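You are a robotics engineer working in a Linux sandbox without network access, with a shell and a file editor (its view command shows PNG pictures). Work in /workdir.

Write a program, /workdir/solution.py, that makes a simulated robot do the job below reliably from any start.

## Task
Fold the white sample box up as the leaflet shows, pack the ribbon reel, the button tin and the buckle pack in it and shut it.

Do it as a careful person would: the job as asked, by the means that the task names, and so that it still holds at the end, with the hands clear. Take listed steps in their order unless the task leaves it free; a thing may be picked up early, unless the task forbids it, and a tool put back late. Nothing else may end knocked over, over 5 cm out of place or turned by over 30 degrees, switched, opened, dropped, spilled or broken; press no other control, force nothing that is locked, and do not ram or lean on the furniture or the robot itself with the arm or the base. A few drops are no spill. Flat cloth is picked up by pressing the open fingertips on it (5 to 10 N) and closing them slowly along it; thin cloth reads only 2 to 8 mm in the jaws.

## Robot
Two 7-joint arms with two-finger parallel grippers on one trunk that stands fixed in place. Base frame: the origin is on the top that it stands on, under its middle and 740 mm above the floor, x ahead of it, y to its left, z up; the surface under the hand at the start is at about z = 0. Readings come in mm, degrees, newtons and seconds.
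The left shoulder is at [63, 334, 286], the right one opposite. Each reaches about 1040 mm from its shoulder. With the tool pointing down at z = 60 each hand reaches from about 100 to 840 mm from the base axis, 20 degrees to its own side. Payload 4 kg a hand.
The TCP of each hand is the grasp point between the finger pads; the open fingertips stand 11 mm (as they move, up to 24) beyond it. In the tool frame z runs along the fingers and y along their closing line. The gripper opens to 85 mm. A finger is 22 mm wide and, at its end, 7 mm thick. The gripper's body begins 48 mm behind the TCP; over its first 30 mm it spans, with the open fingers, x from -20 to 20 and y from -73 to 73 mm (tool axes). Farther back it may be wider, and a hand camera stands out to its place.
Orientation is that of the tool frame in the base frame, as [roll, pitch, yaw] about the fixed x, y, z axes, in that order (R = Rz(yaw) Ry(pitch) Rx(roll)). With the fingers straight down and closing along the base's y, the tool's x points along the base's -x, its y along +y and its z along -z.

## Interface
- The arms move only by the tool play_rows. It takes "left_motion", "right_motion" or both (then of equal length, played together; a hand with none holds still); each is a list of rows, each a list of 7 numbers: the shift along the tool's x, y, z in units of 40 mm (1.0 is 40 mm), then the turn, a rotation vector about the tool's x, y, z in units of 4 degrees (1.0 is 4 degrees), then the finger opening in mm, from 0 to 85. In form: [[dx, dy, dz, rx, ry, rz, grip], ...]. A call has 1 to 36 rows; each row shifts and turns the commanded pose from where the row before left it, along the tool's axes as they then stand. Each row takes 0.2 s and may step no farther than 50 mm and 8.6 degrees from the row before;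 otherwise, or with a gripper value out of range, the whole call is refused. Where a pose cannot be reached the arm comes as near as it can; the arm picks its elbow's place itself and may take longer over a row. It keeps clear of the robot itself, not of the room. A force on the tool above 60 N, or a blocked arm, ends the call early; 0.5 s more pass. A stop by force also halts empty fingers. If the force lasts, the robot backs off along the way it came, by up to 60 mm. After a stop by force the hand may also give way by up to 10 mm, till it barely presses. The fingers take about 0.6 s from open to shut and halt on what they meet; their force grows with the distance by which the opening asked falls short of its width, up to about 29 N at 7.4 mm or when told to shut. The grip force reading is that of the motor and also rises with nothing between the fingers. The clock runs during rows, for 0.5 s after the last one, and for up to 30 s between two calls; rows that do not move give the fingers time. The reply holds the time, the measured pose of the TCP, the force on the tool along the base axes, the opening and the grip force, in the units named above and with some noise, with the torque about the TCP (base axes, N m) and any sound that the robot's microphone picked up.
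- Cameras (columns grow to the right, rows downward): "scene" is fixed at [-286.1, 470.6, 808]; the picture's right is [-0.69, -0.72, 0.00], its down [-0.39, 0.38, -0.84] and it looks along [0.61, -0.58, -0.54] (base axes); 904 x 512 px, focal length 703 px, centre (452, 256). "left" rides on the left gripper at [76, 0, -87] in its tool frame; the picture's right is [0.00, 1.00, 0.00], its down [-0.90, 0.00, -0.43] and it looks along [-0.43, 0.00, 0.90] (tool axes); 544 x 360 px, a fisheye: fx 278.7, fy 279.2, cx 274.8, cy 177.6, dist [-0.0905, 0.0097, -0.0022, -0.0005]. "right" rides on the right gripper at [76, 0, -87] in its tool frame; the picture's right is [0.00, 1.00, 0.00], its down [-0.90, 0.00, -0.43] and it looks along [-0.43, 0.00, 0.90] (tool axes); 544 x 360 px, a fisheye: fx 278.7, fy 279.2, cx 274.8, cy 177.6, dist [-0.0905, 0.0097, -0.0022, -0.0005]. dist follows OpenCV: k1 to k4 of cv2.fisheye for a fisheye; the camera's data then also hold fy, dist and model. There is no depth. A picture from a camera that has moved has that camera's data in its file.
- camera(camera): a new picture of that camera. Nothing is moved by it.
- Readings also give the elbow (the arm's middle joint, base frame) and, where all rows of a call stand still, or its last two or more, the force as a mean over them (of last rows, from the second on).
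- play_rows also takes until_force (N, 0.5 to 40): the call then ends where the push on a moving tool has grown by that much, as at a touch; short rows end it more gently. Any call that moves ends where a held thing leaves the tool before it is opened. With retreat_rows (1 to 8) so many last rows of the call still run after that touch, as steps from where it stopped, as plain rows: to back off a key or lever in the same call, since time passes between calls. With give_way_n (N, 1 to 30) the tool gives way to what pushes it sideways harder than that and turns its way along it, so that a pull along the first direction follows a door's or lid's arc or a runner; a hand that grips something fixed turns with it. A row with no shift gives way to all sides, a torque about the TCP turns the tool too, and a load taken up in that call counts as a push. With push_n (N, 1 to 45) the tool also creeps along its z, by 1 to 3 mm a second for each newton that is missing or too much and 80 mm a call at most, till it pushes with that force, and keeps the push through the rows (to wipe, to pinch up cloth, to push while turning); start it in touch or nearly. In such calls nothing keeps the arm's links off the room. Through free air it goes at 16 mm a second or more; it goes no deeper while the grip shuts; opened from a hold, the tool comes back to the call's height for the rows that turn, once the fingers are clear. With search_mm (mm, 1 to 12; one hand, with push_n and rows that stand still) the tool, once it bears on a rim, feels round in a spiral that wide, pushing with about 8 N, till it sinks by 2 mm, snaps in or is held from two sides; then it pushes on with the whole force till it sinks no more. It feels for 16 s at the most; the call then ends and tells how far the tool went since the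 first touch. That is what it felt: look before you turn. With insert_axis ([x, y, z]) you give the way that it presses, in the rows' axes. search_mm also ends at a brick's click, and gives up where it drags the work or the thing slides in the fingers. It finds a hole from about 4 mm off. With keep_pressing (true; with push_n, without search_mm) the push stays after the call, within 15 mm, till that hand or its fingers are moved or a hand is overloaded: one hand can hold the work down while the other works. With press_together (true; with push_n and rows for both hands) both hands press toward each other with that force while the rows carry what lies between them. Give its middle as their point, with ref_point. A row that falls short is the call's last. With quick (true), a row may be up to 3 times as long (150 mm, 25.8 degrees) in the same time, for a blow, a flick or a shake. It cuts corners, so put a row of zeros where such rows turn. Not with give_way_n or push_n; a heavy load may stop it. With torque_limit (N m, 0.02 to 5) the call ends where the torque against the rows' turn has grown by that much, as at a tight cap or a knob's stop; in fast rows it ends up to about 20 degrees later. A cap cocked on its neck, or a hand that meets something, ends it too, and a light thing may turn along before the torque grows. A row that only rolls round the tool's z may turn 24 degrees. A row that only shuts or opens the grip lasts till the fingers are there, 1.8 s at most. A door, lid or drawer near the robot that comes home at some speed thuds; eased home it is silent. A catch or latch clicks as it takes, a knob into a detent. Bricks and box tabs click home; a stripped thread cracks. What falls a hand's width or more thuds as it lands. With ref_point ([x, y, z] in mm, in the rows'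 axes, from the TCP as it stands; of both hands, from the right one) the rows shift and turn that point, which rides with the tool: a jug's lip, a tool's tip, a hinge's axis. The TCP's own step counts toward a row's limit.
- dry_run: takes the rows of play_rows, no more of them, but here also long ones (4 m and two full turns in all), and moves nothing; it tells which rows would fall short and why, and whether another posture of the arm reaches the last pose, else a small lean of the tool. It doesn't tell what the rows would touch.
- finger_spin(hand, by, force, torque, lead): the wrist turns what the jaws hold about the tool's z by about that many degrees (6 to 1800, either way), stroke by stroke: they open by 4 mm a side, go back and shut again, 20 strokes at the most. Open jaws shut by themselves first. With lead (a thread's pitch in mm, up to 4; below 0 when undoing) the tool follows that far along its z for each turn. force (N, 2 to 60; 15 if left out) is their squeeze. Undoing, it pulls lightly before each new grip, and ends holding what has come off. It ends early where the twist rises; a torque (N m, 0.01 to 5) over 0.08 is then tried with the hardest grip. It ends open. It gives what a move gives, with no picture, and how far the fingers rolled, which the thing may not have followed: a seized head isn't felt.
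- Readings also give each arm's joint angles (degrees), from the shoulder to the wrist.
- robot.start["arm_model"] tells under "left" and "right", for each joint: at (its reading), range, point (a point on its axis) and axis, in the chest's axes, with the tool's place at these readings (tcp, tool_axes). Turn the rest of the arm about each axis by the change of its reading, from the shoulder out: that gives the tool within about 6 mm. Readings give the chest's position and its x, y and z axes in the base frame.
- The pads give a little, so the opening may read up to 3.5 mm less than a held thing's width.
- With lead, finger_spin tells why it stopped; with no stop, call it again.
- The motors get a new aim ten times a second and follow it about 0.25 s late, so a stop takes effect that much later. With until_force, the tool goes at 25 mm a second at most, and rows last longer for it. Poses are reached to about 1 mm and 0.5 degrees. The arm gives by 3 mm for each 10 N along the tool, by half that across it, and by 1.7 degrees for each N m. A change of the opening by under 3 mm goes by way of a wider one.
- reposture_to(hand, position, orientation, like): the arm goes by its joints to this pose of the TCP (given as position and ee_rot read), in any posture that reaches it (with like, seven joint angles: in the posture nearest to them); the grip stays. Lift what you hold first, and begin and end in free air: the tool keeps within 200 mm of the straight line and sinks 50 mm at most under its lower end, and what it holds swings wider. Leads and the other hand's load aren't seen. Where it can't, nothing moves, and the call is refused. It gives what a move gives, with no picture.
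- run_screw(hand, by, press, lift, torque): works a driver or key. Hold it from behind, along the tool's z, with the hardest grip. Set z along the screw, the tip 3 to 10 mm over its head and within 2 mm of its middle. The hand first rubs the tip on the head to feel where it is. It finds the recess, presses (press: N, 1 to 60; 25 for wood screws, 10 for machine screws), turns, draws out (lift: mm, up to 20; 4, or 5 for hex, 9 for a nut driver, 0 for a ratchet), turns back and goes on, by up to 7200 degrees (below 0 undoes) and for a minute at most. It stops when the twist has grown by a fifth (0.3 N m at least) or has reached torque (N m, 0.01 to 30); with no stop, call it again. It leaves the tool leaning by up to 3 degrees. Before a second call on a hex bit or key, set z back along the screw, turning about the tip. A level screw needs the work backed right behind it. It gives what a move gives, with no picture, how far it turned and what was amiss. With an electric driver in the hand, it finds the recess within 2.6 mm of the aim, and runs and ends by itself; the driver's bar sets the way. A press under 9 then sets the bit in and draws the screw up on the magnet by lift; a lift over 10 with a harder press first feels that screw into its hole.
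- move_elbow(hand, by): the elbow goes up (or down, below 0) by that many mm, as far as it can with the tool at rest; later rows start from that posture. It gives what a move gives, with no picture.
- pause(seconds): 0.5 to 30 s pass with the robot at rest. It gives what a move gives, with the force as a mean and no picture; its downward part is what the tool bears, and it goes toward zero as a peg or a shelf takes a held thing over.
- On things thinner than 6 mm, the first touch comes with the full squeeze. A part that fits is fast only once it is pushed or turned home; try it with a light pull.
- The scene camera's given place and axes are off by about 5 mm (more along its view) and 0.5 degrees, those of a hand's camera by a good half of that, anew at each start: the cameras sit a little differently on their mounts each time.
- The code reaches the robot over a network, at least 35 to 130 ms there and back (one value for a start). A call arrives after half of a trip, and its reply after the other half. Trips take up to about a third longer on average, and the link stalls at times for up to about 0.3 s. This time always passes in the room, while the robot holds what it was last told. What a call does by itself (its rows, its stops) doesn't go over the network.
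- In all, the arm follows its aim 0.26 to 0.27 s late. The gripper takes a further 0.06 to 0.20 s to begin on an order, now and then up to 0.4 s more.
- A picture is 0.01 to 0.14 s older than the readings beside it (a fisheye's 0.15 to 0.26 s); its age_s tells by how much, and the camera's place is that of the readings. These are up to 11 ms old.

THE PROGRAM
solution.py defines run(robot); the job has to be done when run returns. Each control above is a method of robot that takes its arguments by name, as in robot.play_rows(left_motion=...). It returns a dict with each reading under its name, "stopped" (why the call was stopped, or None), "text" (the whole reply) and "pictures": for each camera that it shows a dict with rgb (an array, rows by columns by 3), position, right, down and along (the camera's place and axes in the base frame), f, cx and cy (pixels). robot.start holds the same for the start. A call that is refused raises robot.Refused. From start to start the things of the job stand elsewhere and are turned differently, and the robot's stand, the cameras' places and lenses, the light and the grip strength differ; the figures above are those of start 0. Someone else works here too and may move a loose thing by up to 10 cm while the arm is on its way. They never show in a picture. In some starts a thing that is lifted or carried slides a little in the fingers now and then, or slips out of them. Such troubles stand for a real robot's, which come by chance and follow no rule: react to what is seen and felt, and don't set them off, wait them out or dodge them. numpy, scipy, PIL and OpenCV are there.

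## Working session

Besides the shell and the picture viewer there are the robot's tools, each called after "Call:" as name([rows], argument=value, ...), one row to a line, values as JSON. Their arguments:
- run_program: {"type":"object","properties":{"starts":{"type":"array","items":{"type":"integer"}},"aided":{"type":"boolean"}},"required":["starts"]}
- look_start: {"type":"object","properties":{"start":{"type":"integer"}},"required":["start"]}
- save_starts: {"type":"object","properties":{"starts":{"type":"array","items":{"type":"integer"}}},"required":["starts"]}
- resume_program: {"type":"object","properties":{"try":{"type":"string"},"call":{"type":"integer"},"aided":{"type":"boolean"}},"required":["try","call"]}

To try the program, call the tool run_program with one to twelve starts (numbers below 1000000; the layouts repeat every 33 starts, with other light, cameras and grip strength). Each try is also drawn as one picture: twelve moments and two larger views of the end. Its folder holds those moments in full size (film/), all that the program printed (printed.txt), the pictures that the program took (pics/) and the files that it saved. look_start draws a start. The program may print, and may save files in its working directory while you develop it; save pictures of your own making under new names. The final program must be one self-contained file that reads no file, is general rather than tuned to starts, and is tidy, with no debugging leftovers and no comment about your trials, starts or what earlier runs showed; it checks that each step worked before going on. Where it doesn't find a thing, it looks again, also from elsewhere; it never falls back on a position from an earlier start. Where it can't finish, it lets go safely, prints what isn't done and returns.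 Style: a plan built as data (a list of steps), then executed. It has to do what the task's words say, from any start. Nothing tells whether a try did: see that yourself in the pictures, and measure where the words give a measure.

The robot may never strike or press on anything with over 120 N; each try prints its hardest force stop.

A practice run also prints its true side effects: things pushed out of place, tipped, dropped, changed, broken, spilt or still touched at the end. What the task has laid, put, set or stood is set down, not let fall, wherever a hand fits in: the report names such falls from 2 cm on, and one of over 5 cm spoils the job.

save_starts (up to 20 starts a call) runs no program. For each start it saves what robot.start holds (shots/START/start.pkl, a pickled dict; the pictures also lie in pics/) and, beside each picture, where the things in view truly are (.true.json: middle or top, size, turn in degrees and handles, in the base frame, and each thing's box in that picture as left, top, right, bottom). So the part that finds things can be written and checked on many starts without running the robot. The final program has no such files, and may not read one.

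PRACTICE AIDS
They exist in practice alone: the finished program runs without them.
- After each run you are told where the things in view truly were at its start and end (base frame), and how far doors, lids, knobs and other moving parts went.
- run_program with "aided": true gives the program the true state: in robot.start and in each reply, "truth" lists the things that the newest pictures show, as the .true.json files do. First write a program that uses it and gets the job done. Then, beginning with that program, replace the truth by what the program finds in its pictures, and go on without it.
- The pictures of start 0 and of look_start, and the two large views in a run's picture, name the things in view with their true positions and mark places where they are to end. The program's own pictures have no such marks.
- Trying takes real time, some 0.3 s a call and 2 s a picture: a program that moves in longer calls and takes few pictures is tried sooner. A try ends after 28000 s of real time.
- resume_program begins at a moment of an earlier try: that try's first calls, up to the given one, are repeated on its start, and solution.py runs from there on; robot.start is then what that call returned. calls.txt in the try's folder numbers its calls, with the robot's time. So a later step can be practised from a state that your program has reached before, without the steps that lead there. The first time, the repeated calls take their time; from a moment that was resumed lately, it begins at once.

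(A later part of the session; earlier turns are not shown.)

Call:
run_program(starts=[33,35,36,42,43,47,50,60], aided=true)

```text
start 33: the program ran to its end; ended at 986 s after 692 calls; force stops 0; side effects: none; picture: runs/064_start33/film.png
truly, at the start (base frame, mm): white sample box middle [462.0, -267.0, 2.0], turned 12.0 degrees; ribbon reel middle [793.0, -621.0, 19.0], turned 44.0 degrees; white sample box inside top [461.0, -265.0, 3.0], turned 12.0 degrees; button tin middle [735.0, -559.0, 18.0], turned 44.0 degrees; buckle pack middle [667.0, -488.0, 18.0], turned 44.0 degrees; sample box leaflet middle [281.0, -534.0, 133.0], turned 152.0 degrees; white sample box left front ear middle [366.0, -402.0, 2.0], turned to -0.0 degrees (shut 90.0, open 0.0); white sample box left side middle [342.0, -292.0, 2.0], turned to 0.0 degrees (shut 90.0, open 0.0); white sample box right lid wing middle [525.0, -26.0, 2.0], turned to 0.0 degrees (shut 90.0, open 0.0); white sample box wall top middle [491.0, -405.0, 2.0], turned to -0.0 degrees (shut 90.0, open 0.0); white sample box inner wall middle [497.0, -433.0, 2.0], turned to -0.0 degrees (shut 90.0, open 0.0); white sample box front wall middle [485.0, -377.0, 2.0], turned to -0.0 degrees (shut 90.0, open 0.0); white sample box right back ear middle [558.0, -132.0, 2.0], turned to 0.0 degrees (shut 90.0, open 0.0); white sample box lid middle [416.0, -52.0, 2.0], turned to -0.0 degrees (shut 90.0, open 0.0); white sample box lid flap middle [395.0, 48.0, 2.0], turned to 0.0 degrees (shut 90.0, open 0.0); white sample box back wall middle [438.0, -157.0, 2.0], turned to -0.0 degrees (shut 90.0, open 0.0)
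truly, at the end (base frame, mm): white sample box middle [120.0, -96.0, 2.0], turned -117.0 degrees; ribbon reel middle [143.0, -49.0, 13.0], turned 117.0 degrees; button tin middle [92.0, -128.0, 12.0], turned 135.0 degrees; buckle pack middle [168.0, -116.0, 12.0], turned -27.0 degrees; white sample box lid flap middle [182.0, -127.0, 215.0], turned to 36.6 degrees (shut 90.0, open 0.0); white sample box left lid wing middle [233.0, -53.0, 120.0], turned to 98.6 degrees (shut 90.0, open 0.0); white sample box lid middle [211.0, -141.0, 121.0], turned to 51.2 degrees (shut 90.0, open 0.0); white sample box right lid wing middle [154.0, -213.0, 120.0], turned to 97.3 degrees (shut 90.0, open 0.0); white sample box left back ear middle [225.0, -73.0, 26.0], turned to 88.3 degrees (shut 90.0, open 0.0); white sample box back wall middle [212.0, -142.0, 21.0], turned to 50.7 degrees (shut 90.0, open 0.0); white sample box left side middle [163.0, -10.0, 27.0], turned to 91.4 degrees (shut 90.0, open 0.0); white sample box right back ear middle [165.0, -194.0, 26.0], turned to 88.4 degrees (shut 90.0, open 0.0); white sample box wall top middle [45.0, -59.0, 53.0], turned to 91.0 degrees (shut 90.0, open 0.0); white sample box front wall middle [42.0, -57.0, 27.0], turned to 89.5 degrees (shut 90.0, open 0.0); white sample box inner wall middle [49.0, -60.0, 27.0], turned to 88.2 degrees (shut 90.0, open 0.0); white sample box right side middle [77.0, -182.0, 27.0], turned to 91.5 degrees (shut 90.0, open 0.0)
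truly, parts that move: white sample box left front ear turns from 90 (shut) to 0 (open) degrees: -0 at the start, -76.1 to 144.1 on the way, 89.6 at the end; white sample box left side turns from 90 (shut) to 0 (open) degrees: 0 at the start, 0 to 160.2 on the way, 91.4 at the end; white sample box right lid wing turns from 90 (shut) to 0 (open) degrees: 0 at the start, 0 to 168.7 on the way, 97.3 at the end; white sample box wall top turns from 90 (shut) to 0 (open) degrees: -0 at the start, -0 to 97 on the way, 91 at the end; white sample box inner wall turns from 90 (shut) to 0 (open) degrees: -0 at the start, -1.6 to 108.4 on the way, 88.2 at the end; white sample box front wall turns from 90 (shut) to 0 (open) degrees: -0 at the start, -0.1 to 90.6 on the way, 89.5 at the end; white sample box right back ear turns from 90 (shut) to 0 (open) degrees: 0 at the start, -76.3 to 150.1 on the way, 88.4 at the end; white sample box lid turns from 90 (shut) to 0 (open) degrees: -0 at the start, -0.5 to 89.4 on the way, 51.2 at the end
Stopped: the lid has not gone home.  Not done: shut: lid.
calls 692 t986 cpu135 slides 3 maxerr 111.4 short 0; 445:lids:the lid has not gone home; 489:lids:the lid has not gone home; 530:lids:the lid has not gone home; 591:lids:the box is not to be seen as it should b; 629:lids:the box is not to be seen as it should b; 688:lids:the lid has not gone home

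start 35: the program ran to its end; ended at 1002 s after 749 calls; force stops 1, the hardest at 62 N; side effects: none; picture: runs/064_start35/film.png
truly, at the start (base frame, mm): white sample box middle [184.0, 99.0, 2.0], turned -10.0 degrees; ribbon reel middle [252.0, -173.0, 19.0], turned 81.0 degrees; white sample box inside top [184.0, 101.0, 3.0], turned -10.0 degrees; button tin middle [168.0, -160.0, 18.0], turned 81.0 degrees; buckle pack middle [72.0, -145.0, 18.0], turned 81.0 degrees; white sample box right side middle [305.0, 78.0, 2.0], turned to 0.0 degrees (shut 90.0, open 0.0); white sample box right back ear middle [324.0, 189.0, 2.0], turned to 0.0 degrees (shut 90.0, open 0.0); white sample box right front ear middle [285.0, -32.0, 2.0], turned to -0.0 degrees (shut 90.0, open 0.0); white sample box right lid wing middle [333.0, 299.0, 2.0], turned to 0.0 degrees (shut 90.0, open 0.0); white sample box back wall middle [203.0, 210.0, 2.0], turned to -0.0 degrees (shut 90.0, open 0.0); white sample box front wall middle [165.0, -11.0, 2.0], turned to -0.0 degrees (shut 90.0, open 0.0); white sample box wall top middle [160.0, -40.0, 2.0], turned to -0.0 degrees (shut 90.0, open 0.0)
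truly, at the end (base frame, mm): white sample box middle [313.0, 247.0, 2.0], turned 14.0 degrees; ribbon reel middle [264.0, 229.0, 13.0], turned 111.0 degrees; white sample box inside top [313.0, 249.0, 3.0], turned 14.0 degrees; button tin middle [351.0, 266.0, 12.0], turned -142.0 degrees; buckle pack middle [301.0, 298.0, 12.0], turned -71.0 degrees; white sample box lid flap middle [298.0, 308.0, 215.0], turned to 24.3 degrees (shut 90.0, open 0.0); white sample box right lid wing middle [381.0, 344.0, 119.0], turned to 98.0 degrees (shut 90.0, open 0.0); white sample box lid middle [289.0, 341.0, 120.0], turned to 53.2 degrees (shut 90.0, open 0.0); white sample box wall top middle [334.0, 166.0, 53.0], turned to 88.9 degrees (shut 90.0, open 0.0); white sample box right front ear middle [398.0, 183.0, 26.0], turned to 89.6 degrees (shut 90.0, open 0.0); white sample box front wall middle [335.0, 163.0, 27.0], turned to 89.5 degrees (shut 90.0, open 0.0); white sample box inner wall middle [333.0, 170.0, 28.0], turned to 90.3 degrees (shut 90.0, open 0.0); white sample box right back ear middle [358.0, 345.0, 26.0], turned to 88.4 degrees (shut 90.0, open 0.0); white sample box left lid wing middle [207.0, 300.0, 119.0], turned to 96.3 degrees (shut 90.0, open 0.0); white sample box back wall middle [288.0, 347.0, 22.0], turned to 51.7 degrees (shut 90.0, open 0.0); white sample box right side middle [406.0, 271.0, 27.0], turned to 91.5 degrees (shut 90.0, open 0.0)
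truly, parts that move: white sample box right side turns from 90 (shut) to 0 (open) degrees: 0 at the start, 0 to 160 on the way, 91.5 at the end; white sample box right back ear turns from 90 (shut) to 0 (open) degrees: 0 at the start, -75.2 to 144.3 on the way, 88.4 at the end; white sample box right front ear turns from 90 (shut) to 0 (open) degrees: -0 at the start, -75.3 to 144.9 on the way, 89.6 at the end; white sample box right lid wing turns from 90 (shut) to 0 (open) degrees: 0 at the start, 0 to 171 on the way, 98 at the end; white sample box back wall turns from 90 (shut) to 0 (open) degrees: -0 at the start, -0.2 to 90.5 on the way, 51.7 at the end; white sample box front wall turns from 90 (shut) to 0 (open) degrees: -0 at the start, -0.1 to 90.6 on the way, 89.5 at the end; white sample box wall top turns from 90 (shut) to 0 (open) degrees: -0 at the start, -0 to 96.6 on the way, 88.9 at the end; white sample box lid turns from 90 (shut) to 0 (open) degrees: 0 at the start, -0.5 to 90.1 on the way, 53.2 at the end
Stopped: the lid has not gone home.  Not done: shut: lid.
calls 749 t1002 cpu114 slides 6 maxerr 94.5 short 2; 489:lids:the lid has not gone home; 530:lids:the lid has not gone home; 584:lids:the box is not to be seen as it should b; 646:lids:the lid has not gone home; 703:lids:the box is not to be seen as it should b; 745:lids:the lid has not gone home

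start 36: the program ran to its end; ended at 890 s after 678 calls; force stops 1, the hardest at 62 N; side effects: none; picture: runs/064_start36/film.png
truly, at the start (base frame, mm): white sample box middle [295.0, 423.0, 2.0], turned 140.0 degrees; ribbon reel middle [529.0, 639.0, 19.0], turned -120.0 degrees; white sample box inside top [294.0, 422.0, 3.0], turned 140.0 degrees; button tin middle [602.0, 596.0, 18.0], turned -120.0 degrees; buckle pack middle [687.0, 546.0, 18.0], turned -120.0 degrees; white sample box inner wall middle [404.0, 552.0, 2.0], turned to -0.0 degrees (shut 90.0, open 0.0); white sample box wall top middle [386.0, 531.0, 2.0], turned to -0.0 degrees (shut 90.0, open 0.0); sample box leaflet middle [533.0, 175.0, 133.0], turned -138.0 degrees; white sample box front wall middle [368.0, 509.0, 2.0], turned to -0.0 degrees (shut 90.0, open 0.0); white sample box left front ear middle [461.0, 430.0, 2.0], turned to -0.0 degrees (shut 90.0, open 0.0); trimmings board middle [611.0, 591.0, 5.0], turned -120.0 degrees; white sample box right front ear middle [274.0, 588.0, 2.0], turned to -0.0 degrees (shut 90.0, open 0.0); white sample box left lid wing middle [237.0, 181.0, 2.0], turned to 0.0 degrees (shut 90.0, open 0.0); white sample box left side middle [388.0, 344.0, 2.0], turned to 0.0 degrees (shut 90.0, open 0.0); white sample box left back ear middle [316.0, 259.0, 2.0], turned to 0.0 degrees (shut 90.0, open 0.0); white sample box right side middle [202.0, 502.0, 2.0], turned to 0.0 degrees (shut 90.0, open 0.0)
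truly, at the end (base frame, mm): white sample box middle [-234.0, 104.0, 2.0], turned -77.0 degrees; ribbon reel middle [-252.0, 138.0, 13.0], turned 58.0 degrees; white sample box inside top [-233.0, 104.0, 3.0], turned -77.0 degrees; button tin middle [-228.0, 57.0, 12.0], turned 27.0 degrees; buckle pack middle [-188.0, 116.0, 12.0], turned 15.0 degrees; white sample box lid flap middle [-169.0, 119.0, 216.0], turned to 28.5 degrees (shut 90.0, open 0.0); white sample box left lid wing middle [-177.0, 209.0, 119.0], turned to 98.1 degrees (shut 90.0, open 0.0); white sample box right lid wing middle [-136.0, 33.0, 119.0], turned to 92.6 degrees (shut 90.0, open 0.0); white sample box lid middle [-137.0, 126.0, 121.0], turned to 52.2 degrees (shut 90.0, open 0.0); white sample box wall top middle [-316.0, 85.0, 53.0], turned to 87.4 degrees (shut 90.0, open 0.0); white sample box left side middle [-256.0, 198.0, 27.0], turned to 89.9 degrees (shut 90.0, open 0.0); white sample box right back ear middle [-136.0, 56.0, 27.0], turned to 86.6 degrees (shut 90.0, open 0.0); white sample box inner wall middle [-312.0, 86.0, 28.0], turned to 91.8 degrees (shut 90.0, open 0.0); white sample box front wall middle [-319.0, 84.0, 27.0], turned to 89.4 degrees (shut 90.0, open 0.0); white sample box left back ear middle [-167.0, 189.0, 27.0], turned to 87.1 degrees (shut 90.0, open 0.0); white sample box back wall middle [-134.0, 127.0, 22.0], turned to 51.2 degrees (shut 90.0, open 0.0)
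truly, parts that move: white sample box inner wall turns from 90 (shut) to 0 (open) degrees: -0 at the start, -1.6 to 108.3 on the way, 91.8 at the end; white sample box wall top turns from 90 (shut) to 0 (open) degrees: -0 at the start, -0 to 94.1 on the way, 87.4 at the end; white sample box front wall turns from 90 (shut) to 0 (open) degrees: -0 at the start, -0 to 90.7 on the way, 89.4 at the end; white sample box left front ear turns from 90 (shut) to 0 (open) degrees: -0 at the start, -76.8 to 147 on the way, 89.6 at the end; white sample box right front ear turns from 90 (shut) to 0 (open) degrees: -0 at the start, -78.3 to 141.9 on the way, 89.6 at the end; white sample box left lid wing turns from 90 (shut) to 0 (open) degrees: 0 at the start, 0 to 169.2 on the way, 98.1 at the end; white sample box left side turns from 90 (shut) to 0 (open) degrees: 0 at the start, 0 to 160.4 on the way, 89.9 at the end; white sample box left back ear turns from 90 (shut) to 0 (open) degrees: 0 at the start, -76.7 to 143.8 on the way, 87.1 at the end
Stopped: the lid has not gone home.  Not done: shut: lid.
calls 678 t890 cpu95 slides 3 maxerr 116.1 short 0; 233:frontl:the right hand would fall short; 484:lids:the lid has not gone home; 525:lids:the lid has not gone home; 567:lids:the lid has not gone home; 611:lids:the lid has not gone home; 618:lids:the hands can't get at the box; 674:lids:the lid has not gone home

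start 42: the program ran to its end; ended at 989 s after 722 calls; force stops 1, the hardest at 62 N; side effects: none; picture: runs/064_start42/film.png
truly, at the start (base frame, mm): white sample box middle [162.0, -148.0, 2.0], turned -165.0 degrees; ribbon reel middle [256.0, 178.0, 19.0], turned 105.0 degrees; white sample box inside top [163.0, -149.0, 3.0], turned -165.0 degrees; button tin middle [174.0, 156.0, 18.0], turned 105.0 degrees; buckle pack middle [79.0, 131.0, 18.0], turned 105.0 degrees; sample box leaflet middle [522.0, -162.0, 133.0], turned -110.0 degrees; white sample box left back ear middle [310.0, -223.0, 2.0], turned to 0.0 degrees (shut 90.0, open 0.0); white sample box left side middle [280.0, -115.0, 2.0], turned to 0.0 degrees (shut 90.0, open 0.0); teal t-shirt middle [528.0, 304.0, 36.0]; sample basket middle [520.0, 300.0, 30.0], turned -90.0 degrees; white sample box left lid wing middle [329.0, -332.0, 2.0], turned to 0.0 degrees (shut 90.0, open 0.0); white sample box left front ear middle [250.0, -7.0, 2.0], turned to -0.0 degrees (shut 90.0, open 0.0); white sample box back wall middle [192.0, -256.0, 2.0], turned to -0.0 degrees (shut 90.0, open 0.0); trimmings board middle [164.0, 154.0, 5.0], turned 105.0 degrees; white sample box lid middle [220.0, -359.0, 2.0], turned to 0.0 degrees (shut 90.0, open 0.0); white sample box front wall middle [132.0, -39.0, 2.0], turned to -0.0 degrees (shut 90.0, open 0.0)
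truly, at the end (base frame, mm): white sample box middle [274.0, -140.0, 2.0], turned -180.0 degrees; white sample box inside top [274.0, -141.0, 3.0], turned -180.0 degrees; white sample box lid middle [274.0, -147.0, 49.0], turned to 94.6 degrees (shut 90.0, open 0.0); white sample box left side middle [370.0, -139.0, 27.0], turned to 91.5 degrees (shut 90.0, open 0.0); white sample box wall top middle [274.0, -56.0, 53.0], turned to 89.7 degrees (shut 90.0, open 0.0); white sample box back wall middle [274.0, -227.0, 27.0], turned to 87.7 degrees (shut 90.0, open 0.0); sample box leaflet middle [522.0, -162.0, 133.0], turned -110.0 degrees; white sample box inner wall middle [274.0, -60.0, 27.0], turned to 89.6 degrees (shut 90.0, open 0.0); white sample box front wall middle [274.0, -53.0, 27.0], turned to 89.5 degrees (shut 90.0, open 0.0); white sample box right side middle [178.0, -140.0, 27.0], turned to 91.5 degrees (shut 90.0, open 0.0); trimmings board middle [164.0, 154.0, 5.0], turned 105.0 degrees; teal t-shirt middle [528.0, 304.0, 36.0]; sample basket middle [520.0, 300.0, 30.0], turned -90.0 degrees
truly, parts that move: white sample box left back ear turns from 90 (shut) to 0 (open) degrees: 0 at the start, -78.6 to 147.9 on the way, 89.5 at the end; white sample box left side turns from 90 (shut) to 0 (open) degrees: 0 at the start, 0 to 161 on the way, 91.5 at the end; white sample box left lid wing turns from 90 (shut) to 0 (open) degrees: 0 at the start, 0 to 168.9 on the way, 97.8 at the end; white sample box left front ear turns from 90 (shut) to 0 (open) degrees: -0 at the start, -78.7 to 146.4 on the way, 89.6 at the end; white sample box back wall turns from 90 (shut) to 0 (open) degrees: -0 at the start, -0.6 to 90.5 on the way, 87.7 at the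 end; white sample box lid turns from 90 (shut) to 0 (open) degrees: 0 at the start, -0.6 to 94.6 on the way, 94.6 at the end; white sample box front wall turns from 90 (shut) to 0 (open) degrees: -0 at the start, -0 to 90.6 on the way, 89.5 at the end; white sample box wall top turns from 90 (shut) to 0 (open) degrees: -0 at the start, -0 to 97.6 on the way, 89.7 at the end
The box is folded, packed and shut.
calls 722 t989 cpu107 slides 5 maxerr 102.3 short 0; 361:rwf:the right wing has not stayed where it s; 429:rwf:the right wing has not stayed where it s; 594:lids:the lid has not gone home; 655:lids:the lid has not gone home

start 43: the program ran to its end; ended at 985 s after 607 calls; force stops 0; side effects: none; picture: runs/064_start43/film.png
truly, at the start (base frame, mm): white sample box middle [124.0, 124.0, 2.0], turned 118.0 degrees; ribbon reel middle [327.0, 296.0, 19.0], turned 23.0 degrees; white sample box inside top [122.0, 124.0, 3.0], turned 118.0 degrees; button tin middle [294.0, 375.0, 18.0], turned 23.0 degrees; buckle pack middle [255.0, 465.0, 18.0], turned 23.0 degrees; sample box leaflet middle [380.0, -97.0, 133.0], turned -147.0 degrees; white sample box left front ear middle [280.0, 69.0, 2.0], turned to -0.0 degrees (shut 90.0, open 0.0); trimmings board middle [290.0, 384.0, 5.0], turned 23.0 degrees; white sample box left side middle [181.0, 16.0, 2.0], turned to 0.0 degrees (shut 90.0, open 0.0); white sample box inner wall middle [274.0, 204.0, 2.0], turned to -0.0 degrees (shut 90.0, open 0.0); white sample box wall top middle [248.0, 190.0, 2.0], turned to -0.0 degrees (shut 90.0, open 0.0); white sample box front wall middle [223.0, 177.0, 2.0], turned to -0.0 degrees (shut 90.0, open 0.0); white sample box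 left back ear middle [82.0, -36.0, 2.0], turned to 0.0 degrees (shut 90.0, open 0.0); teal t-shirt middle [659.0, 195.0, 36.0]
truly, at the end (base frame, mm): white sample box middle [-123.0, -125.0, 2.0], turned 60.0 degrees; white sample box lid middle [-128.0, -122.0, 49.0], turned to 92.4 degrees (shut 90.0, open 0.0); sample box leaflet middle [380.0, -97.0, 133.0], turned -147.0 degrees; white sample box left lid wing middle [-170.0, -201.0, 29.0], turned to 97.3 degrees (shut 90.0, open 0.0); white sample box left side middle [-171.0, -209.0, 27.0], turned to 89.5 degrees (shut 90.0, open 0.0); white sample box wall top middle [-51.0, -166.0, 53.0], turned to 88.5 degrees (shut 90.0, open 0.0); white sample box back wall middle [-199.0, -82.0, 27.0], turned to 90.0 degrees (shut 90.0, open 0.0); white sample box inner wall middle [-54.0, -164.0, 28.0], turned to 90.7 degrees (shut 90.0, open 0.0); white sample box front wall middle [-48.0, -168.0, 27.0], turned to 89.4 degrees (shut 90.0, open 0.0); white sample box right side middle [-76.0, -41.0, 27.0], turned to 89.5 degrees (shut 90.0, open 0.0)
truly, parts that move: white sample box left front ear turns from 90 (shut) to 0 (open) degrees: -0 at the start, -75.9 to 149 on the way, 89.6 at the end; white sample box left side turns from 90 (shut) to 0 (open) degrees: 0 at the start, 0 to 160.1 on the way, 89.5 at the end; white sample box inner wall turns from 90 (shut) to 0 (open) degrees: -0 at the start, -1.6 to 109.9 on the way, 90.7 at the end; white sample box wall top turns from 90 (shut) to 0 (open) degrees: -0 at the start, -0 to 96.9 on the way, 88.5 at the end; white sample box front wall turns from 90 (shut) to 0 (open) degrees: -0 at the start, -0.1 to 90.5 on the way, 89.4 at the end; white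 sample box left back ear turns from 90 (shut) to 0 (open) degrees: 0 at the start, -75.8 to 144.3 on the way, 89.6 at the end; white sample box right side turns from 90 (shut) to 0 (open) degrees: 0 at the start, 0 to 160.3 on the way, 89.5 at the end; white sample box back wall turns from 90 (shut) to 0 (open) degrees: -0 at the start, -0.6 to 90.5 on the way, 90 at the end
The box is folded, packed and shut.
calls 607 t985 cpu152 slides 6 maxerr 5.6 short 0; 101:slide:there is no free path for the left hand; 127:slide:there is no free path for the left hand

start 47: the program ran to its end; ended at 899 s after 633 calls; force stops 0; side effects: none; picture: runs/064_start47/film.png
truly, at the start (base frame, mm): white sample box middle [40.0, -162.0, 2.0], turned 5.0 degrees; ribbon reel middle [202.0, -506.0, 19.0], turned 158.0 degrees; white sample box inside top [40.0, -161.0, 3.0], turned 5.0 degrees; button tin middle [170.0, -585.0, 18.0], turned 158.0 degrees; buckle pack middle [133.0, -676.0, 18.0], turned 158.0 degrees; trimmings board middle [166.0, -594.0, 5.0], turned 158.0 degrees; white sample box right back ear middle [152.0, -40.0, 2.0], turned to 0.0 degrees (shut 90.0, open 0.0); white sample box right side middle [162.0, -152.0, 2.0], turned to 0.0 degrees (shut 90.0, open 0.0); white sample box right front ear middle [172.0, -264.0, 2.0], turned to -0.0 degrees (shut 90.0, open 0.0); white sample box right lid wing middle [132.0, 69.0, 2.0], turned to 0.0 degrees (shut 90.0, open 0.0); teal t-shirt middle [-278.0, -654.0, 36.0]; sample basket middle [-270.0, -650.0, 30.0], turned 90.0 degrees
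truly, at the end (base frame, mm): white sample box middle [204.0, -168.0, 2.0], turned -5.0 degrees; ribbon reel middle [168.0, -173.0, 13.0], turned 138.0 degrees; white sample box inside top [204.0, -166.0, 3.0], turned -5.0 degrees; button tin middle [250.0, -181.0, 12.0], turned 78.0 degrees; buckle pack middle [209.0, -127.0, 12.0], turned -95.0 degrees; white sample box lid flap middle [213.0, -61.0, 222.0], turned to 22.2 degrees (shut 90.0, open 0.0); white sample box lid middle [214.0, -51.0, 122.0], turned to 42.5 degrees (shut 90.0, open 0.0); white sample box wall top middle [197.0, -251.0, 52.0], turned to 91.8 degrees (shut 90.0, open 0.0); white sample box right side middle [301.0, -176.0, 27.0], turned to 89.4 degrees (shut 90.0, open 0.0); white sample box front wall middle [197.0, -255.0, 27.0], turned to 89.4 degrees (shut 90.0, open 0.0); white sample box inner wall middle [198.0, -247.0, 27.0], turned to 87.4 degrees (shut 90.0, open 0.0); white sample box left side middle [108.0, -160.0, 27.0], turned to 89.4 degrees (shut 90.0, open 0.0); trimmings board middle [166.0, -594.0, 5.0], turned 158.0 degrees
truly, parts that move: white sample box right back ear turns from 90 (shut) to 0 (open) degrees: 0 at the start, -78.8 to 145.9 on the way, 86.6 at the end; white sample box right side turns from 90 (shut) to 0 (open) degrees: 0 at the start, 0 to 161.1 on the way, 89.4 at the end; white sample box right front ear turns from 90 (shut) to 0 (open) degrees: -0 at the start, -78.8 to 143.4 on the way, 89.6 at the end; white sample box right lid wing turns from 90 (shut) to 0 (open) degrees: 0 at the start, 0 to 168.4 on the way, 95.8 at the end; white sample box left side turns from 90 (shut) to 0 (open) degrees: 0 at the start, 0 to 161 on the way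, 89.4 at the end; white sample box left front ear turns from 90 (shut) to 0 (open) degrees: -0 at the start, -78.5 to 145.9 on the way, 89.6 at the end; white sample box left back ear turns from 90 (shut) to 0 (open) degrees: 0 at the start, -78.4 to 146.5 on the way, 86.6 at the end; white sample box front wall turns from 90 (shut) to 0 (open) degrees: -0 at the start, -0.1 to 90.7 on the way, 89.4 at the end
Stopped: the box is not to be seen as it should be.  Not done: shut: lid.
calls 633 t899 cpu116 slides 4 maxerr 69.1 short 1; 118:rbet:the right back ear has not stayed where ; 524:lids:the card is not felt where it should be; 565:lids:the lid has not gone home; 581:lids:the box is not to be seen as it should b; 597:lids:the box is not to be seen as it should b; 613:lids:the box is not to be seen as it should b; 629:lids:the box is not to be seen as it should b

start 50: the program ran to its end; ended at 458 s after 304 calls; force stops 2, the hardest at 60 N; side effects: none; picture: runs/064_start50/film.png
truly, at the start (base frame, mm): white sample box middle [267.0, -305.0, 2.0], turned 11.0 degrees; ribbon reel middle [283.0, -792.0, 19.0], turned 32.0 degrees; white sample box inside top [266.0, -304.0, 3.0], turned 11.0 degrees; button tin middle [238.0, -720.0, 18.0], turned 32.0 degrees; buckle pack middle [186.0, -637.0, 18.0], turned 32.0 degrees; white sample box right lid wing middle [335.0, -66.0, 2.0], turned to 0.0 degrees (shut 90.0, open 0.0); white sample box right back ear middle [366.0, -173.0, 2.0], turned to 0.0 degrees (shut 90.0, open 0.0); trimmings board middle [232.0, -712.0, 5.0], turned 32.0 degrees; teal t-shirt middle [-128.0, -804.0, 36.0]; sample basket middle [-120.0, -800.0, 30.0], turned 90.0 degrees; white sample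 box right side middle [387.0, -283.0, 2.0], turned to 0.0 degrees (shut 90.0, open 0.0); white sample box lid middle [226.0, -90.0, 2.0], turned to 0.0 degrees (shut 90.0, open 0.0); white sample box back wall middle [246.0, -195.0, 2.0], turned to -0.0 degrees (shut 90.0, open 0.0); white sample box left front ear middle [168.0, -439.0, 2.0], turned to -0.0 degrees (shut 90.0, open 0.0); white sample box lid flap middle [207.0, 11.0, 2.0], turned to 0.0 degrees (shut 90.0, open 0.0); white sample box inner wall middle [298.0, -472.0, 2.0], turned to -0.0 degrees (shut 90.0, open 0.0)
truly, at the end (base frame, mm): white sample box middle [428.0, 6.0, 2.0], turned -2.0 degrees; ribbon reel middle [283.0, -792.0, 19.0], turned 32.0 degrees; white sample box inside top [428.0, 8.0, 3.0], turned -2.0 degrees; button tin middle [238.0, -720.0, 18.0], turned 32.0 degrees; buckle pack middle [186.0, -637.0, 18.0], turned 32.0 degrees; white sample box right back ear middle [501.0, 91.0, 29.0], turned to 80.4 degrees (shut 90.0, open 0.0); white sample box right side middle [526.0, 2.0, 27.0], turned to 85.5 degrees (shut 90.0, open 0.0); white sample box right front ear middle [494.0, -84.0, 29.0], turned to 82.1 degrees (shut 90.0, open 0.0); white sample box back wall middle [432.0, 118.0, 2.0], turned to -0.0 degrees (shut 90.0, open 0.0); white sample box left back ear middle [337.0, 100.0, 39.0], turned to 74.7 degrees (shut 90.0, open 0.0); white sample box right lid wing middle [548.0, 224.0, 2.0], turned to 0.4 degrees (shut 90.0, open 0.0); white sample box lid middle [436.0, 225.0, 2.0], turned to 0.0 degrees (shut 90.0, open 0.0); white sample box left side middle [313.0, 10.0, 20.0], turned to 46.2 degrees (shut 90.0, open 0.0); white sample box left front ear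 middle [330.0, -82.0, 39.0], turned to 74.3 degrees (shut 90.0, open 0.0); white sample box front wall middle [423.0, -106.0, 2.0], turned to 0.0 degrees (shut 90.0, open 0.0); white sample box wall top middle [422.0, -135.0, 2.0], turned to 0.0 degrees (shut 90.0, open 0.0)
truly, parts that move: white sample box right lid wing turns from 90 (shut) to 0 (open) degrees: 0 at the start, 0 to 0.5 on the way, 0.4 at the end; white sample box right back ear turns from 90 (shut) to 0 (open) degrees: 0 at the start, -78.3 to 142.4 on the way, 80.4 at the end; white sample box right side turns from 90 (shut) to 0 (open) degrees: 0 at the start, 0 to 160.9 on the way, 85.5 at the end; white sample box lid turns from 90 (shut) to 0 (open) degrees: 0 at the start, -0.3 to 0.1 on the way, 0 at the end; white sample box back wall turns from 90 (shut) to 0 (open) degrees: -0 at the start, -0.1 to 0.6 on the way, -0 at the end; white sample box left front ear turns from 90 (shut) to 0 (open) degrees: -0 at the start, -0 to 134.2 on the way, 74.3 at the end; white sample box lid flap turns from 90 (shut) to 0 (open) degrees: 0 at the start, 0 to 0 on the way, 0 at the end; white sample box inner wall turns from 90 (shut) to 0 (open) degrees: -0 at the start, -0 to -0 on the way, 0 at the end
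Stopped: the card is not felt where it should be.  Not done: tuck in: left front ear, curl: front, lock: front, fold: left wing, fold: right wing, fold: flap, swing up: back, pack: ribbon reel, pack: button tin, pack: buckle pack, shut: lid.
calls 304 t458 cpu88 slides 1 maxerr 70.5 short 0; 101:lfet:the box is not to be seen as it should b; 132:lbet:the left back ear has not stayed where i; 214:lfet:the left front ear has not stayed where ; 252:lfet:the box is not to be seen as it should b; 269:lfet:the card is not felt where it should be; 284:lfet:the card is not felt where it should be; 300:lfet:the card is not felt where it should be

start 60: the program ran to its end; ended at 952 s after 693 calls; force stops 0; side effects: none; picture: runs/064_start60/film.png
truly, at the start (base frame, mm): white sample box middle [448.0, -323.0, 2.0], turned 69.0 degrees; ribbon reel middle [914.0, -548.0, 19.0], turned 54.0 degrees; white sample box inside top [446.0, -322.0, 3.0], turned 69.0 degrees; button tin middle [846.0, -497.0, 18.0], turned 54.0 degrees; buckle pack middle [767.0, -439.0, 18.0], turned 54.0 degrees; sample box leaflet middle [263.0, -600.0, 133.0], turned 137.0 degrees; white sample box left side middle [404.0, -437.0, 2.0], turned to 0.0 degrees (shut 90.0, open 0.0); white sample box left front ear middle [509.0, -477.0, 2.0], turned to -0.0 degrees (shut 90.0, open 0.0); white sample box right back ear middle [387.0, -169.0, 2.0], turned to 0.0 degrees (shut 90.0, open 0.0); white sample box right lid wing middle [280.0, -139.0, 2.0], turned to 0.0 degrees (shut 90.0, open 0.0); white sample box left back ear middle [299.0, -397.0, 2.0], turned to 0.0 degrees (shut 90.0, open 0.0); white sample box right side middle [492.0, -209.0, 2.0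], turned to 0.0 degrees (shut 90.0, open 0.0); white sample box front wall middle [552.0, -363.0, 2.0], turned to -0.0 degrees (shut 90.0, open 0.0); white sample box wall top middle [579.0, -374.0, 2.0], turned to -0.0 degrees (shut 90.0, open 0.0); white sample box inner wall middle [606.0, -384.0, 2.0], turned to -0.0 degrees (shut 90.0, open 0.0); white sample box back wall middle [343.0, -283.0, 2.0], turned to -0.0 degrees (shut 90.0, open 0.0)
truly, at the end (base frame, mm): white sample box middle [144.0, 105.0, 2.0], turned -132.0 degrees; ribbon reel middle [175.0, 140.0, 13.0], turned 116.0 degrees; white sample box inside top [145.0, 104.0, 3.0], turned -132.0 degrees; button tin middle [116.0, 71.0, 12.0], turned -94.0 degrees; buckle pack middle [182.0, 75.0, 12.0], turned 135.0 degrees; white sample box lid flap middle [203.0, 51.0, 219.0], turned to 29.2 degrees (shut 90.0, open 0.0); white sample box right lid wing middle [147.0, -19.0, 122.0], turned to 97.1 degrees (shut 90.0, open 0.0); white sample box lid middle [222.0, 34.0, 122.0], turned to 47.9 degrees (shut 90.0, open 0.0); white sample box left lid wing middle [269.0, 114.0, 122.0], turned to 94.0 degrees (shut 90.0, open 0.0); white sample box wall top middle [82.0, 161.0, 53.0], turned to 87.7 degrees (shut 90.0, open 0.0); white sample box right side middle [79.0, 33.0, 27.0], turned to 89.6 degrees (shut 90.0, open 0.0); white sample box right back ear middle [161.0, -3.0, 27.0], turned to 86.9 degrees (shut 90.0, open 0.0); white sample box back wall middle [220.0, 36.0, 22.0], turned to 51.1 degrees (shut 90.0, open 0.0); white sample box inner wall middle [85.0, 159.0, 28.0], turned to 91.5 degrees (shut 90.0, open 0.0); white sample box front wall middle [80.0, 163.0, 27.0], turned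 to 89.4 degrees (shut 90.0, open 0.0); white sample box left back ear middle [253.0, 98.0, 27.0], turned to 87.2 degrees (shut 90.0, open 0.0)
truly, parts that move: white sample box left side turns from 90 (shut) to 0 (open) degrees: 0 at the start, 0 to 160.3 on the way, 89.9 at the end; white sample box left front ear turns from 90 (shut) to 0 (open) degrees: -0 at the start, -76.2 to 144.1 on the way, 90.8 at the end; white sample box right back ear turns from 90 (shut) to 0 (open) degrees: 0 at the start, -76 to 149.6 on the way, 86.9 at the end; white sample box right lid wing turns from 90 (shut) to 0 (open) degrees: 0 at the start, 0 to 167.4 on the way, 97.1 at the end; white sample box left back ear turns from 90 (shut) to 0 (open) degrees: 0 at the start, -76.1 to 143.6 on the way, 87.2 at the end; white sample box right side turns from 90 (shut) to 0 (open) degrees: 0 at the start, 0 to 160.2 on the way, 89.6 at the end; white sample box front wall turns from 90 (shut) to 0 (open) degrees: -0 at the start, -0 to 90.7 on the way, 89.4 at the end; white sample box wall top turns from 90 (shut) to 0 (open) degrees: -0 at the start, -0 to 97.6 on the way, 87.7 at the end
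Stopped: the box is not to be seen as it should be.  Not done: shut: lid.
calls 693 t952 cpu131 slides 2 maxerr 103.9 short 0; 460:lids:the lid has not gone home; 502:lids:the lid has not gone home; 544:lids:the lid has not gone home; 590:lids:the box is not to be seen as it should b; 649:lids:the lid has not gone home; 689:lids:the box is not to be seen as it should b
```

```bash
cd /workdir; D='let_go|go<hover|come_down|park|stay<hold|hold<begin|reach<|touch<lift|begin<|raise_el'; W=170 dev/seg.sh 064_start33 "== swing" 16 "$D"; echo; W=170 dev/seg.sh 064_start33 "== shut" 30 "$D"; echo; echo 43;  W=170 dev/seg.sh 064_start43 "== swing" 14 "$D"; W=170 dev/seg.sh 064_start43 "== shut" 30 "$D"; cat dev/seg.sh
```

```text
== swing up: back at call 320, box [418.1 -130.2 -160.3]
 likeliest {} true {'back': 0, 'lid': 0}
 fit@326 share 0.68 n336 moved[-1.2 3.1 -0.4] ERR[0.8 -0.1 0.2] 
 search moved [-1.2 3.4 -0.5]
 likeliest {} true {'back': 0, 'lid': 0}
 fit@326 share 0.72 n338 moved[-0.3 1 0.1] ERR[0.5 1.2 0.2] 
 likeliest {} true {'back': 0, 'lid': 0}
 fit@336 share 0.75 n322 moved[-1.4 -0.1 -0.1] ERR[-0.9 1.1 0.1] 
 [339] swing_up R[39.9 310 40.9] F[0.2 -0.5 0.4] g56 H22 | 
 [340] swing_up R[39.6 302.2 41.5] F[-0.3 1.5 0.2] g3 H22 | flap=90
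 [341] close<swing_up R[39.6 302.2 41.7] F[0.3 1.3 0 ] g3 H20 | 
 [342] swing_up R[39.3 86.8 256.8] F[1.4 0.7 -5.2] g3 H21 | lid=8 flap=-2 back=84 lbe=89
 [343] pause<let_set R[39 87.1 256.7] F[1.6 0.7 -4.6] g3 H22 | 
 [344] let_set<swing_up R[39.8 223.7 256.9] F[0 0.1 0.8] g60 H21 | flap=39 back=34 lbe=85
 favours 0.21
 likeliest {'back': 32, 'lid': 0} true {'back': 34, 'lid': 0}

== shut: lid at call 407, box [415.2 -125.7 -160.6]
 likeliest {} true {'back': 34, 'lid': 0}
 fit@413 share 0.75 n473 moved[0.3 -1.7 -0.1] ERR[-0.4 -0.4 0.2] flap:50/39
 likeliest {} true {'back': 34, 'lid': 0}
 fit@424 share 0.81 n391 moved[2.3 1 0 ] ERR[0.9 1.7 0.3] flap:55/39
 [427] shut R[44.6 71.2 103.3] F[-0.7 1.7 2.7] g0 E208/34 H20 | rbe=90 lid=48 flap=41 back=90
 [430] shut L[-34.2 -170.4 112.5] F[0.5 0 0.3] g0 E175/34 | 
 [431] shut R[45.1 58.6 90.4] F[0.8 0.9 2.3] g0 E175/34 | lid=69 box[415 -124 -161]
 [432] shut L[-35.5 -95.1 85.2] F[-0 -2.5 0.8] g0 E178/33 | lid=75 flap=87 back=88 box[417 -133 -163]
 [433] shut R[44.7 57.5 88.9] F[0.2 2.1 3.5] g0 E178/32 | 
 [434] shut R[44.8 57.2 88.7] F[0.3 0.8 2 ] g0 E177/33 touch | flap=84
 [435] shut R[45 57.5 88.5] F[-0.3 0.6 1.4] g0 E177/35 touch | lid=77 flap=80
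 [436] shut L[-34.4 -146.1 106.1] F[0.2 0.9 -0.9] g0 E174/34 | flap=43
 [437] shut R[45.2 55.4 81 ] F[1.3 -0.9 6.2] g0 E174/32 | lid=87 flap=36
 [438] shut R[45.2 55.3 80.7] F[-0.4 0.4 4.1] g0 E174/32 touch | flap=25
 [439] shut R[45.4 56.6 120.4] F[1.4 1.3 0.5] g0 E174/34 | lid=60 back=82
 likeliest {'back': 88, 'lid': 48} true {'back': 82, 'lid': 60}
 fit@442 share 0.57 n299 moved[-2 -5 -2.2] ERR[-1.1 1.7 0.1] back:89/82 lid:50/60 flap:90/25 lw:90/99 rw:90/97
 search moved [-1.2 -5 -2.6]
 likeliest {'back': 88, 'lid': 48} true {'back': 82, 'lid': 60}
 fit@442 share 0.56 n299 moved[-0.6 0 0.3] ERR[-1 1.7 -0.1] back:89/82 lid:50/60 flap:90/25 lw:90/99 rw:90/97
 search moved [-3 -6 -2.3]
 likeliest {'back': 88, 'lid': 48} true {'back': 82, 'lid': 60}
 fit@442 share 0.56 n297 moved[1.1 1.1 0.1] ERR[-1 1.7 -0 ] back:89/82 lid:50/60 flap:90/25 lw:90/99 rw:90/97
 [443] shut R[44.8 -29.5 115.8] F[-0.1 -1.1 -0.3] g0 E177/32 | lid=76 back=88
 [444] touch<shut R[44.5 -29.5 84.6] F[0.9 -0.3 1.3] g0 E177/32 touch | lid=89
 [445] shut R[44.8 -28.7 134.9] F[0.4 -0.2 0 ] g0 E173/30 | lid=71 back=85
!! shut: Trouble the lid has not gone home
 [446] release L[-32.1 -151 110.4] F[-0.1 -0.2 0.1] g0 E163/32 | 
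 [447] release R[44.3 -28.8 134.9] F[-0.1 -0.1 0.5] g0 E164/32 | 

43
== swing up: back at call 468, box [-127 -124.7 418.4]
 likeliest {} true {'back': 0, 'lid': 0}
 fit@478 share 0.58 n391 moved[-0.7 -0.1 0 ] ERR[-0.7 1.2 0.4] 
 search moved [-1.6 0 -0.1]
 likeliest {} true {'back': 0, 'lid': 0}
 fit@478 share 0.59 n391 moved[1 -0.2 0.1] ERR[-0.7 1.2 0.4] 
 search moved [-3 0 0]
 likeliest {'back': 8, 'lid': -8} true {'back': 0, 'lid': 0}
 fit@478 share 0.59 n391 moved[1.9 -0 0.1] ERR[-1.1 1.3 0.4] lid:-10/0
 likeliest {} true {'back': 0, 'lid': 0}
 fit@487 share 0.67 n237 moved[0.2 0.3 0 ] ERR[-0.5 1.5 0.4] 
 search moved [0 -1.6 -0.4]
 likeliest {} true {'back': 0, 'lid': 0}
 fit@487 share 0.66 n238 moved[1.6 0.8 0.5] ERR[0.9 0.4 0.5] 
== shut: lid at call 569, box [-128.5 -122.6 418.3]
 likeliest {} true {'back': 34, 'lid': 0}
 fit@573 share 0.63 n319 moved[0.1 -0 0.1] ERR[-2.3 1.3 0.3] 
 search moved [2.1 -0.5 0 ]
 likeliest {'back': 32, 'lid': 0} true {'back': 34, 'lid': 0}
 fit@573 share 0.63 n321 moved[-1.7 0.4 -0 ] ERR[-2 1.2 0.2] 
 search moved [0 0 0]
 likeliest {} true {'back': 34, 'lid': 0}
 fit@573 share 0.63 n318 moved[0.1 -0.1 0.1] ERR[-2.3 1.3 0.3] 
 likeliest {} true {'back': 34, 'lid': 0}
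 fit@582 share 0.47 n293 moved[0.6 -0.8 -0.1] ERR[-1.7 0.5 0.2] lid:-7/-0 flap:54/38
 search moved [-1.2 -0.9 -0.5]
 likeliest {} true {'back': 34, 'lid': 0}
 fit@582 share 0.48 n295 moved[1.8 -0.3 0.3] ERR[-1.8 0.2 0.1] lid:-7/-0 flap:54/38
 search moved [-1 -1.8 -0.6]
 likeliest {} true {'back': 34, 'lid': 0}
 fit@582 share 0.49 n296 moved[1.6 0.5 0.4] ERR[-1.8 0.1 0.1] lid:-8/-0 flap:54/38
 [585] shut R[-43.6 70.5 102.9] F[1.2 0.7 2.5] g0 E32/115 H20 | lbe=90 back=90 lid=47
 [588] shut L[42.6 -169.4 116.8] F[0 0 -0.6] g0 E22/115 | 
 [589] shut R[-45.5 57.5 90.8] F[0.6 0.5 2.7] g0 E20/111 | lid=67 box[-123 -127 59]
 [590] shut L[41.6 -91.7 90.2] F[-0.1 -2.4 0.2] g0 E33/111 | flap=108
 [591] shut R[-45.7 58.8 89.2] F[-0.7 1.9 8 ] g0 E33/114 | lid=70
 [592] shut R[-45.4 57.8 86.2] F[-1.5 3.1 11.4] g0 E32/114 | lid=74
 [593] shut R[-45 57.8 84 ] F[-3.8 4.1 18.6] g0 E32/112 | back=89 lid=78
 [594] shut L[40.7 -140.9 109.2] F[-0.9 0.1 -1.2] g0 E24/112 | back=90 lid=91 flap=90
 [595] shut R[-44.5 55 78.9] F[-2 1.3 6.6] g0 E24/118 | 
 [596] shut R[-44.4 54.8 78.6] F[0.5 0.7 2.9] g0 E24/114 touch | 
 [597] shut R[-43.9 55.4 118.7] F[0 -1.4 0.3] g0 E24/115 | flap=88
 likeliest {} true {'back': 90, 'lid': 92}
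 fit@600 share 0.56 n265 moved[2.6 -0.7 1.9] ERR[-2.1 0.8 0.1] lw:90/97
#!/bin/bash
# seg.sh run_suffix from_pattern n [drop pattern]
d=$(ls -d /workdir/runs/*$1 | tail -1)
awk "/$2/,0" $d/log.txt | grep -vE "${4:-let_go|go<hover|come_down|park|stay<hold|hold<begin}" | sed -E 's/<work_through//; s/\[ +/[/g; s/ +/ /g; s/ t[0-9]+\]/]/; s/\. / /g; s/\.\]/]/g; s/ sd\[[^]]*\]//; s/stopped in row/row/; s/; the commanded pose.*one//' | cut -c1-${W:-170} | head -${3:-40}
```

```bash
cd /workdir; D='let_go|go<hover|come_down|park|stay<hold|hold<begin|reach<|touch<lift|begin<|raise_el'; for r in 063_start35 063_start43; do echo $r; W=170 dev/seg.sh $r "== swing" 12 "$D";  W=170 dev/seg.sh $r "== shut" 26 "$D"; done
```

```text
063_start35
== swing up: lid at call 418, box [245.1 340.6 165.9]
 likeliest {} true {'back': 0, 'lid': 0}
 fit@424 share 0.59 n587 moved[-0.7 -1.2 0.3] ERR[1.4 0.3 0.2] 
 likeliest {'back': 0, 'lid': -8} true {'back': 0, 'lid': 0}
 fit@433 share 0.67 n432 moved[0 1.3 0 ] ERR[1.4 1.7 0.2] 
 [435] swing_up R[1.1 310.2 40.5] F[0.2 -0.4 1 ] g56 H23 | 
 [436] swing_up R[0 302.1 41 ] F[0.4 2.4 0.9] g3 H24 | flap=90
 [437] close<swing_up R[0 302.1 41 ] F[0.7 2.4 1.4] g3 H23 | 
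 [438] swing_up R[-0.2 191.6 228 ] F[1.3 -1.4 -4.7] g3 H24 | lbe=87 lid=10 flap=26
 [439] pause<let_set R[-0.6 192 228 ] F[0.3 -1.1 -4.3] g3 H24 | 
 [440] let_set<swing_up R[0.1 196.6 278.6] F[0.3 0.3 -0.4] g60 H23 | back=14 lbe=82 flap=55
 favours 0.88
== shut: lid at call 554, box [245.7 339.8 166.3]
 likeliest {} true {'back': 40, 'lid': 12}
 fit@559 share 0.68 n517 moved[-0.1 -0.2 0.1] ERR[1.6 0.6 -0.6] back:25/40 lid:31/12
 likeliest {'back': 48, 'lid': 0} true {'back': 40, 'lid': 12}
 fit@568 share 0.71 n377 moved[0.6 0.2 0.1] ERR[2.2 0.9 -0.5] back:48/40
 [570] shut R[-49.9 72.1 105.3] F[1.1 1.6 4.2] g0 E61/13 H21 | back=90 lbe=90 lid=45
 [573] shut L[35 -168.1 116.6] F[-0 0.5 -0.5] g0 E64/13 | rbe=90
 [574] shut R[-52.6 57.8 91.3] F[-0.1 0.4 3 ] g0 E67/10 | lid=67 box[247 343 168]
 [575] shut L[34 -92.3 89.7] F[1.4 -1.6 0.2] g0 E61/10 | lid=70 flap=106
 [576] shut R[-52.6 57.8 90.2] F[-0.1 2.2 3.2] g0 E61/10 | 
 [577] shut R[-52.4 56.3 88.2] F[-0.4 1.8 6.1] g0 E61/11 | lid=71 flap=108
 [578] shut R[-52.8 55.7 85.6] F[0.7 3.4 8.7] g0 E61/11 | lid=74 flap=110
 [579] shut L[34.3 -140.9 108.2] F[-0.1 1.1 -0.2] g0 E64/14 | lid=80 flap=95
 [580] shut R[-52.6 55.4 81.1] F[-0.3 0.2 5.1] g0 E65/12 | lid=83
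 [581] shut R[-52.5 54.9 77.7] F[-0.7 -1.2 7.4] g0 E61/10 | lid=91 flap=89
 [582] shut R[-52.5 56.8 111.8] F[0.4 -0.2 0.8] g0 E66/10 | 
 likeliest {} true {'back': 90, 'lid': 91}
 fit@585 share 0.66 n405 moved[0.7 3.6 1.2] ERR[0.9 1.4 -0.3] ls:96/89 lw:90/99
 [586] shut R[-52.3 -28.5 116.3] F[-0.5 0.5 0.1] g0 E63/5 | 
 [587] touch<shut R[-51.9 -28.9 75.4] F[-0.2 -0.1 0.3] g0 E63/6 touch | 
 [588] shut R[-52.6 -28.6 124.9] F[0.5 -0.3 -0.6] g0 E63/5 | 
 [589] release<run L[31.9 -138.7 110.5] F[0.3 0.1 0.4] g0 E63/4 | 
 [590] release<run R[-52.5 -28.4 125.4] F[-0.1 0.1 0.1] g0 E63/5 | 
063_start43
== swing up: lid at call 448, box [-90.1 -139.2 440.4]
!! swing_up: Trouble there is no free path for the left hand
 [452] release L[75.1 220.1 109.9] F[-1.2 -0.5 0.1] g0 | 
 [453] release R[-59.1 100.4 391.8] F[-0.3 -0.1 0.2] g36 | 
 likeliest {} true {'back': 0, 'lid': 0}
 fit@459 share 0.54 n558 moved[-3.5 -0.8 -0.2] ERR[-4.6 -0.9 0.2] flap:88/81
== swing up: lid at call 459, box [-93.6 -139.9 440.2]
 likeliest {'back': 8, 'lid': -8} true {'back': 0, 'lid': 0}
 fit@464 share 0.49 n501 moved[3.3 -0.1 0 ] ERR[-1.3 -1 0.2] lid:-11/0
 search moved [3 0 0]
 likeliest {'back': 8, 'lid': -8} true {'back': 0, 'lid': 0}
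 fit@464 share 0.49 n513 moved[0.6 -0.1 0 ] ERR[-1 -1 0.2] lid:-11/0
== shut: lid at call 802, box [-93.6 -140.7 440.1]
 likeliest {} true {'back': 41, 'lid': 16}
 fit@808 share 0.56 n779 moved[7.7 -0.1 0.1] ERR[4 -1.8 0.2] front:96/89 flap:61/70
 likeliest {'back': 32, 'lid': 24} true {'back': 41, 'lid': 16}
 fit@818 share 0.41 n425 moved[0.3 -0.4 -0.1] ERR[4.3 -2.2 0.1] flap:63/70
 search moved [-7.8 1 -0.2]
 likeliest {} true {'back': 41, 'lid': 16}
 fit@818 share 0.41 n412 moved[2.7 -0.4 0.2] ERR[-1 -1.2 0.2] flap:63/70
!! shut: Trouble the box is not to be seen as it should be
 [819] release R[-45.5 311 332.3] F[0.3 0.3 0 ] g0 E84/41 H20 | 
 likeliest {'back': 32, 'lid': 24} true {'back': 41, 'lid': 16}
 fit@826 share 0.44 n730 moved[-5.7 2.3 -0.1] ERR[-1.7 0.5 0.1] flap:63/70
 search moved [-7 0 -1]
 likeliest {} true {'back': 41, 'lid': 16}
 fit@826 share 0.49 n736 moved[-0.5 1.9 0.9] ERR[-3.4 0.1 0.1] flap:63/70
 likeliest {'back': 32, 'lid': 24} true {'back': 41, 'lid': 16}
 fit@831 share 0.39 n675 moved[-6.3 3.7 -0 ] ERR[-2.2 1.9 0.2] back:34/41 lid:25/16 flap:63/70
 search moved [-7 0 0]
 likeliest {} true {'back': 41, 'lid': 16}
 fit@831 share 0.41 n669 moved[0 1.6 -0.1] ERR[-3 -0.3 0.1] flap:64/70
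== shut: lid at call 831, box [-86 -140.8 440.2]
 likeliest {'back': 32, 'lid': 24} true {'back': 41, 'lid': 16}
 fit@836 share 0.42 n724 moved[0.1 1.7 -0.2] ERR[4.2 -0.1 0 ] lid:24/16 flap:63/70
 search moved [-3 0 0]
 likeliest {'back': 32, 'lid': 24} true {'back': 41, 'lid': 16}
 fit@836 share 0.42 n722 moved[3.1 1.7 -0.2] ERR[4.2 -0.1 0 ] lid:24/16 flap:63/70
```

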